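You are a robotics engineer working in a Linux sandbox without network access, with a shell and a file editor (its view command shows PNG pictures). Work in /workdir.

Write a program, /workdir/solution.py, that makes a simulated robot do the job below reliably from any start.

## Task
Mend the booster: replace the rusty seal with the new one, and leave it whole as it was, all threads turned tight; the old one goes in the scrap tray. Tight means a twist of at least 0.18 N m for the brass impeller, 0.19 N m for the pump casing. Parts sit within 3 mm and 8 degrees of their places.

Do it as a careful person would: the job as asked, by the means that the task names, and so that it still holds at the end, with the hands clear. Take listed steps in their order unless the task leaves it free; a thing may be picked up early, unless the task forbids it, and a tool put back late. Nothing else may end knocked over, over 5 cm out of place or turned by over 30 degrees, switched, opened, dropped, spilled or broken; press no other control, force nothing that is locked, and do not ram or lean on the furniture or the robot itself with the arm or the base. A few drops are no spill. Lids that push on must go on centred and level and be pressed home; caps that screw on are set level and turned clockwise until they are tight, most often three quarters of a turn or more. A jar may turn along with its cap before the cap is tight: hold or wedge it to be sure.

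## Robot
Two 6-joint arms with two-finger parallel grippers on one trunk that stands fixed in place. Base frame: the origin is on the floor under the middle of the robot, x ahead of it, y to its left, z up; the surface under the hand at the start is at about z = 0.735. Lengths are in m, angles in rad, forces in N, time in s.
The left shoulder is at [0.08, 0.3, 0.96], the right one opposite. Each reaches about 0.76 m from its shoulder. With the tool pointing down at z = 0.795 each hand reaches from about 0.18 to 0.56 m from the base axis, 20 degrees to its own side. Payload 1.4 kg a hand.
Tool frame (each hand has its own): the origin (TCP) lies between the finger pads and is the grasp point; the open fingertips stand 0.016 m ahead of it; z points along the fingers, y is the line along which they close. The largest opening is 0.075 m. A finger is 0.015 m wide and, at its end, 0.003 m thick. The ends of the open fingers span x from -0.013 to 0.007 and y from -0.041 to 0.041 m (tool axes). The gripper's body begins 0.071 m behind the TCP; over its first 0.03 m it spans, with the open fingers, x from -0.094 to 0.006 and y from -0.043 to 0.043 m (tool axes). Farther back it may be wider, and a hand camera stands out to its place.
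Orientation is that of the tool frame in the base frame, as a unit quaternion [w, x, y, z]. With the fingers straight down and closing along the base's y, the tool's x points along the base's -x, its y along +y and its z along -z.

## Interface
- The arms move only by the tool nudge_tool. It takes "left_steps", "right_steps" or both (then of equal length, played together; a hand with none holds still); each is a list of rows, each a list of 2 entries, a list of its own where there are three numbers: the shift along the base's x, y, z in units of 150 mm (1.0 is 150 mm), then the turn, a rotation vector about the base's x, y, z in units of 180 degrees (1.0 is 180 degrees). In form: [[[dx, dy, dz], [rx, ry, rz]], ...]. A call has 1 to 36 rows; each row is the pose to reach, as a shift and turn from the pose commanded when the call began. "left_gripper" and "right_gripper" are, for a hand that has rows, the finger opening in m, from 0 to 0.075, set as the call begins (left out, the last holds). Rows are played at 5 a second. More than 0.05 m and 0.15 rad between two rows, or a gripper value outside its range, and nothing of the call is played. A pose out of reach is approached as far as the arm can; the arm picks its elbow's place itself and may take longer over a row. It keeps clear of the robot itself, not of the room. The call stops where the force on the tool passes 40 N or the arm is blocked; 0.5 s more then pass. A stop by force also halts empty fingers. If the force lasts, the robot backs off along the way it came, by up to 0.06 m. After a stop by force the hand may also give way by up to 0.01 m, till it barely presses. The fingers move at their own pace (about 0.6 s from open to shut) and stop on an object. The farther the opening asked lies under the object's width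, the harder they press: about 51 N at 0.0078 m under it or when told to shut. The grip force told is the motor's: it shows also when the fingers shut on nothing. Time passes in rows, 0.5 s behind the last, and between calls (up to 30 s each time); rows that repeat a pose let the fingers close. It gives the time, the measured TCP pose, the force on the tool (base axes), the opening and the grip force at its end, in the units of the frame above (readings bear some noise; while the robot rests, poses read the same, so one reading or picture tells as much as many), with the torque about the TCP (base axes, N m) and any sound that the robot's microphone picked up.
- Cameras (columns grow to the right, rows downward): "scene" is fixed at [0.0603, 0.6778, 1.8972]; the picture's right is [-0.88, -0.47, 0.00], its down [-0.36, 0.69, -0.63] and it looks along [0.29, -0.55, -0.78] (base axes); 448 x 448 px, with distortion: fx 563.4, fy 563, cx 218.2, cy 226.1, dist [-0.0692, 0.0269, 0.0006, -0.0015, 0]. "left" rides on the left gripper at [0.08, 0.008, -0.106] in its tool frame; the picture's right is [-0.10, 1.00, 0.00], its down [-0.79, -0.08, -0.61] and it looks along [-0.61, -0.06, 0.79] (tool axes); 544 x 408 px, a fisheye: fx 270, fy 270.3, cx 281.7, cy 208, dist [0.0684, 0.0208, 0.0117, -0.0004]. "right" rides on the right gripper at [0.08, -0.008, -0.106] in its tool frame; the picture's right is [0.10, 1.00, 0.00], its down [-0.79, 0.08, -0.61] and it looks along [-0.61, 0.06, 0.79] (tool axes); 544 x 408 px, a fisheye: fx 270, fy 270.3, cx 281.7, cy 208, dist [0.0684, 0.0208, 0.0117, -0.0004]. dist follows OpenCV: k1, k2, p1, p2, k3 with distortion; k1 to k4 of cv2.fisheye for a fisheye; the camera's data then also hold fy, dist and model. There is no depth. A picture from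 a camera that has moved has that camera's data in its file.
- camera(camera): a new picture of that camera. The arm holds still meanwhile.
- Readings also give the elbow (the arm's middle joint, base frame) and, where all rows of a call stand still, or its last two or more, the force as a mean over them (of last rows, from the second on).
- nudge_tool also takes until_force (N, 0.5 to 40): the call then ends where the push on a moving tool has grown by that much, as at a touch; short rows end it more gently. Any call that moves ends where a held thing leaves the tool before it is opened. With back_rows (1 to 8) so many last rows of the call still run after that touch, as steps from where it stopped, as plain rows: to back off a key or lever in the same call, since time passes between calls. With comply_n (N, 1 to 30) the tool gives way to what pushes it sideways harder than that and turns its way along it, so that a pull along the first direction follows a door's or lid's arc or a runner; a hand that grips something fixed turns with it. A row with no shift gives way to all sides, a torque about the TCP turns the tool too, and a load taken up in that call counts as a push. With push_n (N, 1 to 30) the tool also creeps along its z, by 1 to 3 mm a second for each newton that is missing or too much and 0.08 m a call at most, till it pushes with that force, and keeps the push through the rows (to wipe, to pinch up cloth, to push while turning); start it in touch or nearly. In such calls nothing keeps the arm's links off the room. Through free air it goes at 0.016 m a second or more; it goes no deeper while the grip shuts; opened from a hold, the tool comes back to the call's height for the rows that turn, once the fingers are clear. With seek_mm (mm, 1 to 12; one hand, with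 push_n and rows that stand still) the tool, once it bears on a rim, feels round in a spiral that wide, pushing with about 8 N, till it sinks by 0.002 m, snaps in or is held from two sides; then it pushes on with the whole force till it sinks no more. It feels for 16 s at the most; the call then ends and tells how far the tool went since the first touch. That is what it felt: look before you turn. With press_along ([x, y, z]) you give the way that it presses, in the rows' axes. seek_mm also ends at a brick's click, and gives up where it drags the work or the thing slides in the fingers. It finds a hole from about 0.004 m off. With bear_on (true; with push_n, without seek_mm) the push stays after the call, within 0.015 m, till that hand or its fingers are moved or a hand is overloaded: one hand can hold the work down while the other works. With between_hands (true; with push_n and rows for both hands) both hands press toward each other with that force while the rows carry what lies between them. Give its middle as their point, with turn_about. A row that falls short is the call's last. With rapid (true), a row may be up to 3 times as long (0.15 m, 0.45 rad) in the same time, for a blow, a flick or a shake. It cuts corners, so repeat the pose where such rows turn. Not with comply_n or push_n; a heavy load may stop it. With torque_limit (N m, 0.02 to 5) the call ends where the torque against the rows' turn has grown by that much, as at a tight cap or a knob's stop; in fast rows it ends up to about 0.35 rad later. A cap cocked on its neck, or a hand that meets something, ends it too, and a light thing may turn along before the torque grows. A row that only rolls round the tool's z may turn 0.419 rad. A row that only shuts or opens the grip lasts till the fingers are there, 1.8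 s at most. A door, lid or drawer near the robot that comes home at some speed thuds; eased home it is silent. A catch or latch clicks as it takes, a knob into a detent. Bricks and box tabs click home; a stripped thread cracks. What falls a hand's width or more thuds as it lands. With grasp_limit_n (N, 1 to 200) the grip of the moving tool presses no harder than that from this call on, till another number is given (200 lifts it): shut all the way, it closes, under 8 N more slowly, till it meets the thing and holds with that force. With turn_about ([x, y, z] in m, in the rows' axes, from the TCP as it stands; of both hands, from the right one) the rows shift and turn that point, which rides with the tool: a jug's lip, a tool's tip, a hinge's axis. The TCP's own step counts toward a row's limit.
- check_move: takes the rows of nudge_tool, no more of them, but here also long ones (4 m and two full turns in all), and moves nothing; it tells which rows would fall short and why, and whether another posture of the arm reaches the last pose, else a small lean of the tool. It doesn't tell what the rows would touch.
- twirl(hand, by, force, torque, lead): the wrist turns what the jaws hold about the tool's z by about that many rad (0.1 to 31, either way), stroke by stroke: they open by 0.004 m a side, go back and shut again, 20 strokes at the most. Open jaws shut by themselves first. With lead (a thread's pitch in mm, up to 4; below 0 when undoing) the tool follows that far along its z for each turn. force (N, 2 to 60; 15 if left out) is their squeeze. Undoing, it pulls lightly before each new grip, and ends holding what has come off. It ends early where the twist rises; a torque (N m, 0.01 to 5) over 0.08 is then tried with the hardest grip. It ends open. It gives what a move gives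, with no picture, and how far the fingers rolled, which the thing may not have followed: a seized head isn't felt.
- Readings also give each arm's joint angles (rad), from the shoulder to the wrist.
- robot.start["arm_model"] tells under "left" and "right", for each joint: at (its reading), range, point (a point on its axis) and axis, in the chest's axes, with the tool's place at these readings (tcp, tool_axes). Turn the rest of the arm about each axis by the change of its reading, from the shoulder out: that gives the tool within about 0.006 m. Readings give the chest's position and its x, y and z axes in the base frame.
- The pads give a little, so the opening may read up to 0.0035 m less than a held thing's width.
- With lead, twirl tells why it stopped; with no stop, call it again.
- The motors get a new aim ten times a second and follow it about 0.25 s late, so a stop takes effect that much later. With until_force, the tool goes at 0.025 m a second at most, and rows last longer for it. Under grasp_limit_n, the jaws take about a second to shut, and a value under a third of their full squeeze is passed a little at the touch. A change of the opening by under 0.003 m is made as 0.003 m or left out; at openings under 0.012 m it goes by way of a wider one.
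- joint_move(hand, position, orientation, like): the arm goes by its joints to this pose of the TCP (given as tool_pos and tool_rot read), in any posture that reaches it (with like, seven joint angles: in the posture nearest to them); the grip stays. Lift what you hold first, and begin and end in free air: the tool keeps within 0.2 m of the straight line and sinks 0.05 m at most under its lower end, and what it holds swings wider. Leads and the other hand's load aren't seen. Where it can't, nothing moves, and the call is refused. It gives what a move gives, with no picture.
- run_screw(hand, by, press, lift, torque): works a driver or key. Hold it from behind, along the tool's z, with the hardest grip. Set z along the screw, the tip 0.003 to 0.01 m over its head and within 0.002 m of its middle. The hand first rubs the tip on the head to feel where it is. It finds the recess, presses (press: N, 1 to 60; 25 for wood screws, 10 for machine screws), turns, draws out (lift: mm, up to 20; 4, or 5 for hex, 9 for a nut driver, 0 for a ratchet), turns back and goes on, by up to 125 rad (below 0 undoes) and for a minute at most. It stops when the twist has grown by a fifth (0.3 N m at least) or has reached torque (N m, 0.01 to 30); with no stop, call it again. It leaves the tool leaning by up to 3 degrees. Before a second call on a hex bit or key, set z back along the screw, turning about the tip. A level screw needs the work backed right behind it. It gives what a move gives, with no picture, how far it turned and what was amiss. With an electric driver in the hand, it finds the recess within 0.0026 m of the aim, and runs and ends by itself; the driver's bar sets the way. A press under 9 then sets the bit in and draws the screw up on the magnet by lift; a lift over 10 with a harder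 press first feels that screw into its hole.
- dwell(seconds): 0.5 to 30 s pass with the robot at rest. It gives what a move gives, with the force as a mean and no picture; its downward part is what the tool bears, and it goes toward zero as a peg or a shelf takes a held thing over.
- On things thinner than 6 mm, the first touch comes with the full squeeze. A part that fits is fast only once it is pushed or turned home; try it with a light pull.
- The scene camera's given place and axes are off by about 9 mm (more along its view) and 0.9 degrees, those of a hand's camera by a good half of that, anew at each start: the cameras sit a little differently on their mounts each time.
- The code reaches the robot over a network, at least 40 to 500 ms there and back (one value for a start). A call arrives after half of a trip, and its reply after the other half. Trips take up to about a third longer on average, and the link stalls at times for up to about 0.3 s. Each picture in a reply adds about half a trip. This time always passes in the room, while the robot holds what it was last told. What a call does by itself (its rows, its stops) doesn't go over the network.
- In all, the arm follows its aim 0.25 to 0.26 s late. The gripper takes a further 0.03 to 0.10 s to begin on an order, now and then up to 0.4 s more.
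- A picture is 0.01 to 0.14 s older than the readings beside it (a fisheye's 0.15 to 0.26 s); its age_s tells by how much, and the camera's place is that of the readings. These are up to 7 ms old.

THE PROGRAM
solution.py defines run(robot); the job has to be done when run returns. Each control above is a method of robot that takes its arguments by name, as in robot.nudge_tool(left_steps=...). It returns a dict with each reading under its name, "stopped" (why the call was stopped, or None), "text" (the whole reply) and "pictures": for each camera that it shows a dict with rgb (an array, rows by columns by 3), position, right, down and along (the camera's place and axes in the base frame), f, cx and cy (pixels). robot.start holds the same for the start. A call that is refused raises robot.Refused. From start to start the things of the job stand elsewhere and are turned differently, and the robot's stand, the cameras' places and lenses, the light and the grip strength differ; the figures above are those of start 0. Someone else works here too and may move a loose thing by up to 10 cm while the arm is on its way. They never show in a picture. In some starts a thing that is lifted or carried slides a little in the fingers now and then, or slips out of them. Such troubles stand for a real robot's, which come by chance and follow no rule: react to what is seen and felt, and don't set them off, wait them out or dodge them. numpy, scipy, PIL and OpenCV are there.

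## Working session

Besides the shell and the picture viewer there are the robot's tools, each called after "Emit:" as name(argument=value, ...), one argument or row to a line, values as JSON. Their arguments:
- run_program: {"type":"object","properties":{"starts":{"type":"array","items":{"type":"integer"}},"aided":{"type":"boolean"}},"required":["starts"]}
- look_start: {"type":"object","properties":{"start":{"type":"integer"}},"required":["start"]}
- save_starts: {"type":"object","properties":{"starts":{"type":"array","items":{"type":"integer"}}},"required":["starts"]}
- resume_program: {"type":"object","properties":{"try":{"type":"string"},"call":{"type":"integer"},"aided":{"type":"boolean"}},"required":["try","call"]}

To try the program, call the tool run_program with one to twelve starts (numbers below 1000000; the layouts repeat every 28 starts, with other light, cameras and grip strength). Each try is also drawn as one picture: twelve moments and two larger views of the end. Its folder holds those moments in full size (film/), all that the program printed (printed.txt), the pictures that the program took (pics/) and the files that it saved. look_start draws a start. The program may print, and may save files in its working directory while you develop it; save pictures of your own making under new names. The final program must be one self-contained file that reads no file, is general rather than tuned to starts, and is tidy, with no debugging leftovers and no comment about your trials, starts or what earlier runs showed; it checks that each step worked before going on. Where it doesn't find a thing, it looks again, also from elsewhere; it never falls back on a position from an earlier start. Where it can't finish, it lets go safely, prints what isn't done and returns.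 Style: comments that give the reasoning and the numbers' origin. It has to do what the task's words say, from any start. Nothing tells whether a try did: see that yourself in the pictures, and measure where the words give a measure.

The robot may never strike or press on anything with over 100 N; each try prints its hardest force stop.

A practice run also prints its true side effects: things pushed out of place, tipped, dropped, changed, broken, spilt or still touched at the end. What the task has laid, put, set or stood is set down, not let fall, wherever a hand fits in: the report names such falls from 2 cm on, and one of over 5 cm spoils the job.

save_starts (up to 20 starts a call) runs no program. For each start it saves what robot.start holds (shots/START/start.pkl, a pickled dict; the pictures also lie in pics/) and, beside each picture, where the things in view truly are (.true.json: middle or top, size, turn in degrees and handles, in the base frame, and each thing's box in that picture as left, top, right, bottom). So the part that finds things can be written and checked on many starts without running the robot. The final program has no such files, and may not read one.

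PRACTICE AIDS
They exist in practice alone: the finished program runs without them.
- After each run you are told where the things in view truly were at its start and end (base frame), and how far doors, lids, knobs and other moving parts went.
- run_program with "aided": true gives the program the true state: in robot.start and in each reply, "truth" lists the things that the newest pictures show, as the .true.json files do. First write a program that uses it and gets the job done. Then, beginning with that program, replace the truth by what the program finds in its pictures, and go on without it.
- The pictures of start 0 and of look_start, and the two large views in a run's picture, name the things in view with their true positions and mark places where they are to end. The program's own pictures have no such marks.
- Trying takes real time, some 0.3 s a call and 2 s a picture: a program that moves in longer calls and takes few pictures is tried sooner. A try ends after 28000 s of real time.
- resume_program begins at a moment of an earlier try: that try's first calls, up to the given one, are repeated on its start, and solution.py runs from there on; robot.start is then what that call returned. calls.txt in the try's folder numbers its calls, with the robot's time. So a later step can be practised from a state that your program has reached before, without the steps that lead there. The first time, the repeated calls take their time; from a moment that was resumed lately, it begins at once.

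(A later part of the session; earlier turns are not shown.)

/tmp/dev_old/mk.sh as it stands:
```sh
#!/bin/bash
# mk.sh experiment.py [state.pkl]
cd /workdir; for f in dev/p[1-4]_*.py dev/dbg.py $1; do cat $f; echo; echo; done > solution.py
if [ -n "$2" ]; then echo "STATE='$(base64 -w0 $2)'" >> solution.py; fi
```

Emit:
run_program(
  starts=[30,9,10,11,34,49],
  aided=true,
)

```text
start 30: the program ran to its end; ended at 324 s after 140 calls; force stops 0; side effects: none; picture: runs/034_start30/film.png
truly, at the start (base frame, m): new seal middle [0.281, 0.214, 0.757], turned 151.0 degrees; pump casing middle [0.382, 0.05, 0.876], turned -90.0 degrees; scrap tray top [0.452, -0.205, 0.751], turned -90.0 degrees; scrap tray middle [0.452, -0.205, 0.759], turned -90.0 degrees; booster pump body middle [0.389, 0.05, 0.808], turned -90.0 degrees; seal repair kit board middle [0.382, 0.05, 0.757], turned -90.0 degrees; seal repair leaflet middle [0.743, 0.107, 0.868], turned -86.0 degrees
truly, at the end (base frame, m): new seal middle [0.281, 0.214, 0.757], turned 151.0 degrees; white diffuser middle [0.382, 0.05, 0.863], turned -90.0 degrees; brass impeller middle [0.382, 0.05, 0.866], turned -90.0 degrees; pump casing middle [0.597, 0.285, 0.771], turned -83.0 degrees; scrap tray top [0.452, -0.205, 0.751], turned -90.0 degrees; scrap tray middle [0.452, -0.205, 0.759], turned -90.0 degrees; booster pump body middle [0.389, 0.05, 0.808], turned -90.0 degrees; seal repair kit board middle [0.382, 0.05, 0.757], turned -90.0 degrees
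Stopped: no hand gets at the casing.
Not done: take off the casing; take off the diffuser; take off the impeller; scrap the rusty seal; fit the new seal; fit the impeller; fit the diffuser; fit the casing.
 140  324.0 TRUTH casing [215.0 235.0 771.0] t180 y-83.0 | diffuser [0.0 0.0 863.0] t0 y-90.0 | impeller [0.0 0.0 866.0] t0 y-90.0 | new seal [-101.0 164.0 757.0] t0 y151.0
75 DROP casing [11.2 45.2 899.7] row 2 of 15
87 FOUND casing [214.0 237.4 771.0] lean [180.0] [0.0] err [-1.0 2.4 -0.0] ttilt 180 tyaw -83.0 1.05 views 3
87 TROUBLE no hand gets at the casing
95 FOUND casing [214.5 237.3 771.0] lean [180.0] [0.0] err [-0.5 2.3 -0.0] ttilt 180 tyaw -83.0 1.02 views 2
95 TROUBLE no hand gets at the casing
103 FOUND casing [214.2 237.3 771.0] lean [180.0] [0.0] err [-0.8 2.3 -0.0] ttilt 180 tyaw -83.0 1.02 views 2
103 TROUBLE no hand gets at the casing
111 FOUND casing [213.9 237.2 771.0] lean [180.0] [0.0] err [-1.1 2.2 -0.0] ttilt 180 tyaw -83.0 1.02 views 2
111 TROUBLE no hand gets at the casing
119 FOUND casing [214.3 237.5 771.0] lean [180.0] [0.0] err [-0.7 2.5 -0.0] ttilt 180 tyaw -83.0 1.03 views 2
119 TROUBLE no hand gets at the casing
127 FOUND casing [213.8 237.4 771.0] lean [180.0] [0.0] err [-1.2 2.4 -0.0] ttilt 180 tyaw -83.0 1.00 views 2
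127 TROUBLE no hand gets at the casing
135 FOUND casing [213.9 237.5 771.0] lean [180.0] [0.0] err [-1.1 2.5 -0.0] ttilt 180 tyaw -83.0 1.02 views 2
135 TROUBLE no hand gets at the casing
calls 140 pics 37 t 324.0 cpu 86

start 9: the program ran to its end; ended at 1923 s after 1006 calls; force stops 0; side effects: none; picture: runs/034_start9/film.png
truly, at the start (base frame, m): new seal middle [0.339, 0.241, 0.757], turned -37.0 degrees; pump casing middle [0.482, 0.05, 0.876], turned -90.0 degrees; scrap tray top [0.552, -0.205, 0.751], turned -90.0 degrees; scrap tray middle [0.552, -0.205, 0.759], turned -90.0 degrees; booster pump body middle [0.489, 0.05, 0.808], turned -90.0 degrees; seal repair kit board middle [0.482, 0.05, 0.757], turned -90.0 degrees; seal repair leaflet middle [0.787, 0.171, 0.868], turned -91.0 degrees
truly, at the end (base frame, m): new seal middle [0.483, 0.05, 0.849], turned -42.0 degrees; white diffuser middle [0.585, 0.121, 0.771], turned -178.0 degrees; brass impeller middle [0.587, 0.26, 0.754], turned 59.0 degrees; pump casing middle [0.503, 0.35, 0.783], turned 42.0 degrees; rusty seal middle [0.556, -0.205, 0.761], turned -77.0 degrees; scrap tray top [0.552, -0.205, 0.751], turned -90.0 degrees; scrap tray middle [0.552, -0.205, 0.759], turned -90.0 degrees; booster pump body middle [0.489, 0.05, 0.808], turned -90.0 degrees; seal repair kit board middle [0.482, 0.05, 0.757], turned -90.0 degrees
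Stopped: the impeller doesn't stay as it is gripped.
Not done: fit the impeller; fit the diffuser; fit the casing.
1006 1923.3 TRUTH casing [21.0 300.0 783.0] t0 y42.0 | diffuser [103.0 71.0 771.0] t180 y-178.0 | impeller [105.0 210.0 754.0] t180 y59.0 | rusty seal [74.0 -255.0 761.0] t0 y-77.0 | new seal [1.0 0.0 849.0] t0 y-42.0
76 DROP casing [-3.3 -0.7 895.6] row 0 of 15
86 FOUND casing [-1.5 1.2 883.8] lean [1.8] [-28.3] err [-1.5 1.2 1.8] ttilt 0 tyaw -59.0 1.06 views 2
141 DROP diffuser [1.2 44.0 889.5] row 2 of 10
151 FOUND diffuser [-0.1 151.6 771.0] lean [180.0] [0.0] err [-0.1 0.6 0.0] ttilt 180 tyaw 78.0 1.12 views 2
158 FOUND diffuser [0.6 152.5 771.0] lean [180.0] [0.0] err [0.6 1.5 0.0] ttilt 180 tyaw 78.0 1.32 views 2
165 FOUND diffuser [-0.1 151.8 771.0] lean [180.0] [0.0] err [-0.1 0.8 0.0] ttilt 180 tyaw 78.0 1.43 views 2
172 FOUND diffuser [-0.2 151.6 771.0] lean [180.0] [0.0] err [-0.2 0.6 0.0] ttilt 180 tyaw 78.0 1.33 views 2
179 FOUND diffuser [-0.1 151.7 771.0] lean [180.0] [0.0] err [-0.1 0.7 0.0] ttilt 180 tyaw 78.0 1.33 views 2
186 FOUND diffuser [0.0 151.6 771.0] lean [180.0] [0.0] err [0.0 0.6 0.0] ttilt 180 tyaw 78.0 1.43 views 2
188 TROUBLE the diffuser can't be gripped
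196 FOUND diffuser [0.1 151.8 771.0] lean [180.0] [0.0] err [0.1 0.8 0.0] ttilt 180 tyaw 78.0 1.42 views 2
203 FOUND diffuser [-0.2 151.6 771.0] lean [180.0] [0.0] err [-0.2 0.6 0.0] ttilt 180 tyaw 78.0 1.33 views 2
210 FOUND diffuser [0.0 151.8 771.0] lean [180.0] [0.0] err [0.0 0.8 0.0] ttilt 180 tyaw 78.0 1.42 views 2
217 FOUND diffuser [-0.1 151.8 771.0] lean [180.0] [0.0] err [-0.1 0.8 0.0] ttilt 180 tyaw 78.0 1.41 views 2
224 FOUND diffuser [-0.2 151.6 771.0] lean [180.0] [0.0] err [-0.2 0.6 0.0] ttilt 180 tyaw 78.0 1.31 views 2
257 FOUND diffuser [103.4 71.4 771.0] lean [180.0] [0.0] err [0.4 0.4 0.0] ttilt 180 tyaw -178.0 1.26 views 2
calls 1006 pics 261 t 1923.3 cpu 416

start 10: the program ran to its end; ended at 1209 s after 561 calls; force stops 0; side effects: bp impeller on the floor; picture: runs/034_start10/film.png
truly, at the start (base frame, m): new seal middle [0.299, 0.125, 0.757], turned 78.0 degrees; pump casing middle [0.432, -0.1, 0.876], turned -90.0 degrees; scrap tray top [0.502, -0.355, 0.751], turned -90.0 degrees; scrap tray middle [0.502, -0.355, 0.759], turned -90.0 degrees; booster pump body middle [0.439, -0.1, 0.808], turned -90.0 degrees; seal repair kit board middle [0.432, -0.1, 0.757], turned -90.0 degrees; seal repair leaflet middle [0.791, -0.187, 0.868], turned -88.0 degrees
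truly, at the end (base frame, m): new seal middle [0.299, 0.125, 0.757], turned 78.0 degrees; white diffuser middle [0.531, -0.237, 0.778], turned -3.0 degrees; brass impeller middle [0.054, -0.372, 0.007], turned 73.0 degrees; pump casing middle [0.335, -0.216, 0.783], turned -16.0 degrees; rusty seal middle [0.432, -0.1, 0.849], turned -90.0 degrees; scrap tray top [0.502, -0.355, 0.751], turned -90.0 degrees; scrap tray middle [0.502, -0.355, 0.759], turned -90.0 degrees; booster pump body middle [0.439, -0.1, 0.808], turned -90.0 degrees; seal repair kit board middle [0.432, -0.1, 0.757], turned -90.0 degrees
Stopped: the impeller is nowhere to be seen.
Not done: take off the impeller; scrap the rusty seal; fit the new seal; fit the impeller; fit the diffuser; fit the casing.
 561 1208.8 TRUTH casing [-97.0 -116.0 783.0] t0 y-16.0 | diffuser [99.0 -137.0 778.0] t90 y-3.0 | impeller [-378.0 -272.0 7.0] t0 y73.0 | rusty seal [0.0 0.0 849.0] t0 y-90.0 | new seal [-133.0 225.0 757.0] t0 y78.0
75 DROP casing [-2.2 -0.8 895.8] row 0 of 15
85 FOUND casing [-1.8 1.5 875.9] lean [6.8] [176.6] err [5.2 2.5 -3.1] ttilt 7 tyaw -63.0 1.09 views 2
97 DROP casing [-9.3 -0.8 898.7] row 0 of 11
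107 FOUND casing ON PUMP 1.15 views 2
155 DROP diffuser [-4.1 -24.4 891.3] row 1 of 16
165 FOUND diffuser [-24.4 -98.1 771.0] lean [180.0] [0.0] err [-0.4 -0.1 0.0] ttilt 180 tyaw 65.0 1.10 views 2
172 FOUND diffuser [-24.2 -98.2 771.0] lean [180.0] [0.0] err [-0.2 -0.2 0.0] ttilt 180 tyaw 65.0 1.13 views 2
193 FOUND diffuser [-24.3 -98.1 771.0] lean [180.0] [0.0] err [-0.3 -0.1 0.0] ttilt 180 tyaw 65.0 1.10 views 2
222 TROUBLE the diffuser can't be gripped
230 FOUND diffuser [-24.4 -98.1 771.0] lean [180.0] [0.0] err [-0.4 -0.1 0.0] ttilt 180 tyaw 65.0 1.15 views 2
237 FOUND diffuser [-24.3 -98.1 771.0] lean [180.0] [0.0] err [-0.3 -0.1 0.0] ttilt 180 tyaw 65.0 1.09 views 2
244 FOUND diffuser [-24.4 -98.1 771.0] lean [180.0] [0.0] err [-0.4 -0.1 0.0] ttilt 180 tyaw 65.0 1.10 views 2
251 FOUND diffuser [-24.4 -98.1 771.0] lean [180.0] [0.0] err [-0.4 -0.1 0.0] ttilt 180 tyaw 65.0 1.11 views 2
258 FOUND diffuser [-24.3 -98.1 771.0] lean [180.0] [0.0] err [-0.3 -0.1 0.0] ttilt 180 tyaw 65.0 1.07 views 2
267 FOUND diffuser [-24.4 -98.1 771.0] lean [180.0] [0.0] err [-0.4 -0.1 0.0] ttilt 180 tyaw 65.0 1.12 views 2
269 TROUBLE the diffuser can't be gripped
calls 561 pics 156 t 1208.8 cpu 202

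start 11: the program ran to its end; ended at 858 s after 426 calls; force stops 0; side effects: none; picture: runs/034_start11/film.png
truly, at the start (base frame, m): new seal middle [0.293, 0.047, 0.757], turned -14.0 degrees; brass impeller middle [0.432, -0.05, 0.866], turned -90.0 degrees; pump casing middle [0.432, -0.05, 0.876], turned -90.0 degrees; scrap tray top [0.502, -0.305, 0.751], turned -90.0 degrees; scrap tray middle [0.502, -0.305, 0.759], turned -90.0 degrees; booster pump body middle [0.439, -0.05, 0.808], turned -90.0 degrees; seal repair kit board middle [0.432, -0.05, 0.757], turned -90.0 degrees
truly, at the end (base frame, m): new seal middle [0.293, 0.047, 0.757], turned -14.0 degrees; white diffuser middle [0.532, -0.192, 0.771], turned -139.0 degrees; brass impeller middle [0.391, -0.157, 0.754], turned 54.0 degrees; pump casing middle [0.353, -0.314, 0.783], turned -53.0 degrees; rusty seal middle [0.432, -0.05, 0.849], turned -90.0 degrees; scrap tray top [0.502, -0.305, 0.751], turned -90.0 degrees; scrap tray middle [0.502, -0.305, 0.759], turned -90.0 degrees; booster pump body middle [0.439, -0.05, 0.808], turned -90.0 degrees; seal repair kit board middle [0.432, -0.05, 0.757], turned -90.0 degrees
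Stopped: there is no room on the board for the impeller.
Not done: take off the impeller; scrap the rusty seal; fit the new seal; fit the impeller; fit the diffuser; fit the casing.
 426  857.6 TRUTH casing [-79.0 -264.0 783.0] t0 y-53.0 | diffuser [100.0 -142.0 771.0] t0 y-139.0 | impeller [-41.0 -107.0 754.0] t180 y54.0 | rusty seal [0.0 0.0 849.0] t0 y-90.0 | new seal [-139.0 97.0 757.0] t0 y-14.0
79 DROP casing [-12.9 -21.7 897.0] row 1 of 15
91 FOUND casing [-122.2 -169.9 783.9] lean [97.6] [51.1] err [-0.2 0.1 -3.1] ttilt 90 tyaw -38.0 1.04 views 3
149 DROP diffuser [-4.4 -48.9 889.5] row 2 of 16
159 FOUND diffuser [-33.4 -157.6 774.3] lean [91.7] [29.5] err [1.6 0.4 -3.7] ttilt 90 tyaw -61.0 0.92 views 2
278 DROP impeller [-1.1 -45.8 894.3] row 3 of 11
288 FOUND impeller [-12.1 -91.4 754.0] lean [180.0] [0.0] err [1.9 0.6 0.0] ttilt 180 tyaw 55.0 1.14 views 2
295 FOUND impeller [-12.1 -91.5 754.0] lean [180.0] [0.0] err [1.9 0.5 0.0] ttilt 180 tyaw 55.0 1.29 views 2
302 FOUND impeller [-12.2 -91.3 754.0] lean [180.0] [0.0] err [1.8 0.7 0.0] ttilt 180 tyaw 55.0 1.27 views 2
309 FOUND impeller [-12.1 -91.4 754.0] lean [180.0] [0.0] err [1.9 0.6 0.0] ttilt 180 tyaw 55.0 1.30 views 2
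316 FOUND impeller [-12.0 -91.5 754.0] lean [180.0] [0.0] err [2.0 0.5 0.0] ttilt 180 tyaw 55.0 1.30 views 2
323 FOUND impeller [-12.3 -91.5 754.0] lean [180.0] [0.0] err [1.7 0.5 0.0] ttilt 180 tyaw 55.0 1.27 views 2
325 TROUBLE the impeller can't be gripped
333 FOUND impeller [-12.1 -91.5 754.0] lean [180.0] [0.0] err [1.9 0.5 0.0] ttilt 180 tyaw 55.0 1.31 views 2
340 FOUND impeller [-12.1 -91.5 754.0] lean [180.0] [0.0] err [1.9 0.5 0.0] ttilt 180 tyaw 55.0 1.29 views 2
347 FOUND impeller [-12.1 -91.6 754.0] lean [180.0] [0.0] err [1.9 0.4 0.0] ttilt 180 tyaw 55.0 1.31 views 2
362 TROUBLE there is no room on the board for the impeller
calls 426 pics 84 t 857.6 cpu 104

start 34: the program ran to its end; ended at 1292 s after 662 calls; force stops 0; side effects: none; picture: runs/034_start34/film.png
truly, at the start (base frame, m): new seal middle [0.276, 0.113, 0.757], turned -8.0 degrees; pump casing middle [0.382, -0.05, 0.876], turned -90.0 degrees; scrap tray top [0.452, -0.305, 0.751], turned -90.0 degrees; scrap tray middle [0.452, -0.305, 0.759], turned -90.0 degrees; booster pump body middle [0.389, -0.05, 0.808], turned -90.0 degrees; seal repair kit board middle [0.382, -0.05, 0.757], turned -90.0 degrees; seal repair leaflet middle [0.698, 0.02, 0.868], turned -81.0 degrees
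truly, at the end (base frame, m): new seal middle [0.382, -0.05, 0.849], turned -45.0 degrees; white diffuser middle [0.381, -0.295, 0.771], turned -162.0 degrees; brass impeller middle [0.443, -0.133, 0.757], turned -62.0 degrees; pump casing middle [0.289, -0.242, 0.783], turned -56.0 degrees; rusty seal middle [0.47, -0.306, 0.761], turned -133.0 degrees; scrap tray top [0.461, -0.306, 0.751], turned -89.0 degrees; scrap tray middle [0.461, -0.306, 0.759], turned -89.0 degrees; booster pump body middle [0.389, -0.05, 0.808], turned -90.0 degrees; seal repair kit board middle [0.382, -0.05, 0.757], turned -90.0 degrees
Stopped: there is no room on the board for the impeller.
Not done: fit the impeller; fit the diffuser; fit the casing.
 662 1292.2 TRUTH casing [-93.0 -192.0 783.0] t0 y-56.0 | diffuser [-1.0 -245.0 771.0] t0 y-162.0 | impeller [61.0 -83.0 757.0] t169 y-62.0 | rusty seal [88.0 -256.0 761.0] t0 y-133.0 | new seal [0.0 0.0 849.0] t180 y-45.0
77 DROP casing [-14.6 -44.6 900.1] row 2 of 16
89 FOUND casing [-71.4 -256.5 789.1] lean [89.4] [65.9] err [-1.4 0.5 2.1] ttilt 90 tyaw -24.0 0.95 views 3
138 DROP diffuser [27.1 -41.0 890.0] row 2 of 9
148 FOUND diffuser [99.4 -153.0 774.8] lean [90.2] [122.1] err [2.4 -1.0 -3.2] ttilt 90 tyaw -148.0 1.12 views 2
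265 DROP impeller [-0.6 -11.3 896.9] row 1 of 13
279 FOUND impeller [-5.0 -17.3 866.0] lean [77.2] [-106.4] err [0.0 -0.3 1.0] ttilt 77 tyaw -28.0 1.09 views 3
330 DROP rusty seal [7.1 -22.2 893.5] row 1 of 13
340 FOUND rusty seal [5.0 -19.3 855.1] lean [12.5] [127.2] err [-0.0 -0.3 1.1] ttilt 16 tyaw -91.0 1.02 views 2
353 DROP rusty seal [0.9 -22.6 889.5] row 0 of 15
363 FOUND rusty seal [-3.9 -18.6 853.5] lean [10.9] [84.0] err [0.1 0.4 -1.5] ttilt 13 tyaw -81.0 0.98 views 2
411 DROP new seal [-43.2 62.6 893.9] row 10 of 18
424 FOUND new seal [-39.8 118.2 757.0] lean [0.0] [0.0] err [-0.8 2.2 0.0] ttilt 180 tyaw -42.0 1.29 views 3
490 DROP impeller [34.4 -29.9 892.2] row 4 of 8
506 FOUND impeller [91.7 -61.9 754.0] lean [180.0] [0.0] err [0.7 -0.9 0.0] ttilt 180 tyaw -63.0 1.02 views 4
513 FOUND impeller [91.8 -61.6 754.0] lean [180.0] [0.0] err [0.8 -0.6 0.0] ttilt 180 tyaw -63.0 1.00 views 2
520 FOUND impeller [91.4 -61.9 754.0] lean [180.0] [0.0] err [0.4 -0.9 0.0] ttilt 180 tyaw -63.0 1.02 views 2
calls 662 pics 136 t 1292.2 cpu 178

start 49: the program ran to its end; ended at 325 s after 145 calls; force stops 0; side effects: none; picture: runs/034_start49/film.png
truly, at the start (base frame, m): new seal middle [0.232, 0.133, 0.757], turned 78.0 degrees; pump casing middle [0.382, -0.05, 0.876], turned -90.0 degrees; scrap tray top [0.452, -0.305, 0.751], turned -90.0 degrees; scrap tray middle [0.452, -0.305, 0.759], turned -90.0 degrees; booster pump body middle [0.389, -0.05, 0.808], turned -90.0 degrees; seal repair kit board middle [0.382, -0.05, 0.757], turned -90.0 degrees
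truly, at the end (base frame, m): new seal middle [0.232, 0.133, 0.757], turned 78.0 degrees; white diffuser middle [0.382, -0.049, 0.863], turned -90.0 degrees; pump casing middle [0.315, -0.22, 0.783], turned 16.0 degrees; scrap tray top [0.452, -0.305, 0.751], turned -90.0 degrees; scrap tray middle [0.452, -0.305, 0.759], turned -90.0 degrees; booster pump body middle [0.389, -0.05, 0.808], turned -90.0 degrees; seal repair kit board middle [0.382, -0.05, 0.757], turned -90.0 degrees
Stopped: no hand gets at the casing.
Not done: take off the casing; take off the diffuser; take off the impeller; scrap the rusty seal; fit the new seal; fit the impeller; fit the diffuser; fit the casing.
 145  324.8 TRUTH casing [-67.0 -170.0 783.0] t180 y16.0 | diffuser [0.0 1.0 863.0] t0 y-90.0 | impeller [0.0 0.0 866.0] t0 y-90.0 | new seal [-150.0 183.0 757.0] t0 y78.0
80 DROP casing [-14.4 -44.6 897.9] row 2 of 16
92 FOUND casing [-67.9 -170.4 783.0] lean [180.0] [0.0] err [-0.9 -0.4 -0.0] ttilt 180 tyaw 16.0 1.28 views 3
92 TROUBLE no hand gets at the casing
100 FOUND casing [-68.0 -170.4 783.0] lean [180.0] [0.0] err [-1.0 -0.4 -0.0] ttilt 180 tyaw 16.0 1.30 views 2
100 TROUBLE no hand gets at the casing
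108 FOUND casing [-67.9 -170.5 783.0] lean [180.0] [0.0] err [-0.9 -0.5 -0.0] ttilt 180 tyaw 16.0 1.28 views 2
108 TROUBLE no hand gets at the casing
116 FOUND casing [-68.6 -169.9 783.0] lean [180.0] [0.0] err [-1.6 0.1 -0.0] ttilt 180 tyaw 16.0 1.28 views 2
116 TROUBLE no hand gets at the casing
124 FOUND casing [-67.9 -170.5 783.0] lean [180.0] [0.0] err [-0.9 -0.5 -0.0] ttilt 180 tyaw 16.0 1.25 views 2
124 TROUBLE no hand gets at the casing
132 FOUND casing [-67.9 -170.4 783.0] lean [180.0] [0.0] err [-0.9 -0.4 -0.0] ttilt 180 tyaw 16.0 1.29 views 2
132 TROUBLE no hand gets at the casing
140 FOUND casing [-67.8 -170.4 783.0] lean [180.0] [0.0] err [-0.8 -0.4 -0.0] ttilt 180 tyaw 16.0 1.26 views 2
140 TROUBLE no hand gets at the casing
calls 145 pics 37 t 324.8 cpu 83
```

```bash
cd /workdir; ls dev; wc -l dev/p*.py; cat dev/mk.sh; cat /tmp/edge.py; ls runs | tail -20
```

```text
ba.py
base0.py
dbg.py
dbg_old.txt
env.py
kin.py
mk.sh
old
p1_core.py
p2_models.py
p3_parts.py
p4_arm.py
p5_job.py
replay.py
sab.py
undist.py
util.py
x.sh
   263 dev/p1_core.py
   182 dev/p2_models.py
   254 dev/p3_parts.py
   274 dev/p4_arm.py
   932 dev/p5_job.py
  1905 total
#!/bin/bash
cd /workdir; for f in dev/p[1-5]_*.py dev/dbg.py $1; do cat $f; echo; echo; done > solution.py
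_EDGE=True
# practice only: lets go of carried parts now and then, to exercise the recovery
_SAB=dict(p=0.6,most=5,n=0,due=None,rng=None,only=None)
_send0=Arm.send
def _armed(j,r,pre,arm,part,frame):
    if _SAB['rng'] is None: _SAB['rng']=np.random.default_rng(int(abs(_REP[0]['left_tool_pos'][0]*1e4+_REP[0]['right_tool_pos'][2]*1e8))+globals().get('_SEED',0))
    g=_SAB['rng']; _SAB['due']=None
    if r and _SAB['n']<_SAB['most'] and g.random()<_SAB['p'] and (not _SAB['only'] or part.name in _SAB['only']):
        _SAB['due']=g.uniform(.025,.09) if g.random()<.35 else g.uniform(.09,.4)
_wrap(Job,'grip',_armed)
_EDGE=globals().get('_EDGE',False); _DONE={}
def _armed_edge(j,r,pre,arm,part,frame):
    _armed(j,r,pre,arm,part,frame); _SAB['due']=None; _SAB['edge']=None
    key=(part.name,part.on_pump)
    if r and _DONE.get(key,0)<1 and (not _SAB['only'] or part.name in _SAB['only']): _SAB['edge']=(key,_SAB['rng'].uniform(.008,.05+.4*part.radius),j)
if _EDGE: _wrap(Job,'grip',_armed_edge)
def _due(arm,c,last):
    if not _EDGE:
        if _SAB['due'] is None: return False
        _SAB['due']-=np.linalg.norm((c-last)[:3,3]); return _SAB['due']<0
    if not _SAB.get('edge'): return False
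    key,r,j=_SAB['edge']; d=np.linalg.norm((arm.load[:3,3]+(c-arm.read)[:3,3]-j.pump[:3,3])[:2])
    if (d>r if key[1] else d<r+0.03 and np.linalg.norm((c-last)[:2,3])>0.01): _DONE[key]=1; _SAB['edge']=None; return True

def _send(arm,commands,grip=None,**opt):
    part=arm.part
    if part and not part.on_pump and grip is None and not opt:
        last=arm.command
        for k,c in enumerate(commands):
            due=_due(arm,c,last); last=c
            if due:
                _SAB['due']=None; _SAB['n']+=1
                if k: _send0(arm,commands[:k])
                log('DROP',part.name,mm(arm.load[:3,3]),'row',k,'of',len(commands))
                arm.part,arm.hold=None,np.eye(4)
                _send0(arm,(commands[k:k+2]+commands[-1:]*2)[:2],min(part.width+0.014,0.075)); arm.relax()
                part.on_pump=False
                raise Trouble(f"the {part.name} is dropped on purpose")
    return _send0(arm,commands,grip,**opt)
Arm.send=_send
032_start8
032_start9
033_start30
033_start34
033_start36
033_start48
033_start49
033_start50
033_start55
033_start58
033_start62
033_start66
033_start74
033_start78
034_start10
034_start11
034_start30
034_start34
034_start49
034_start9
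```

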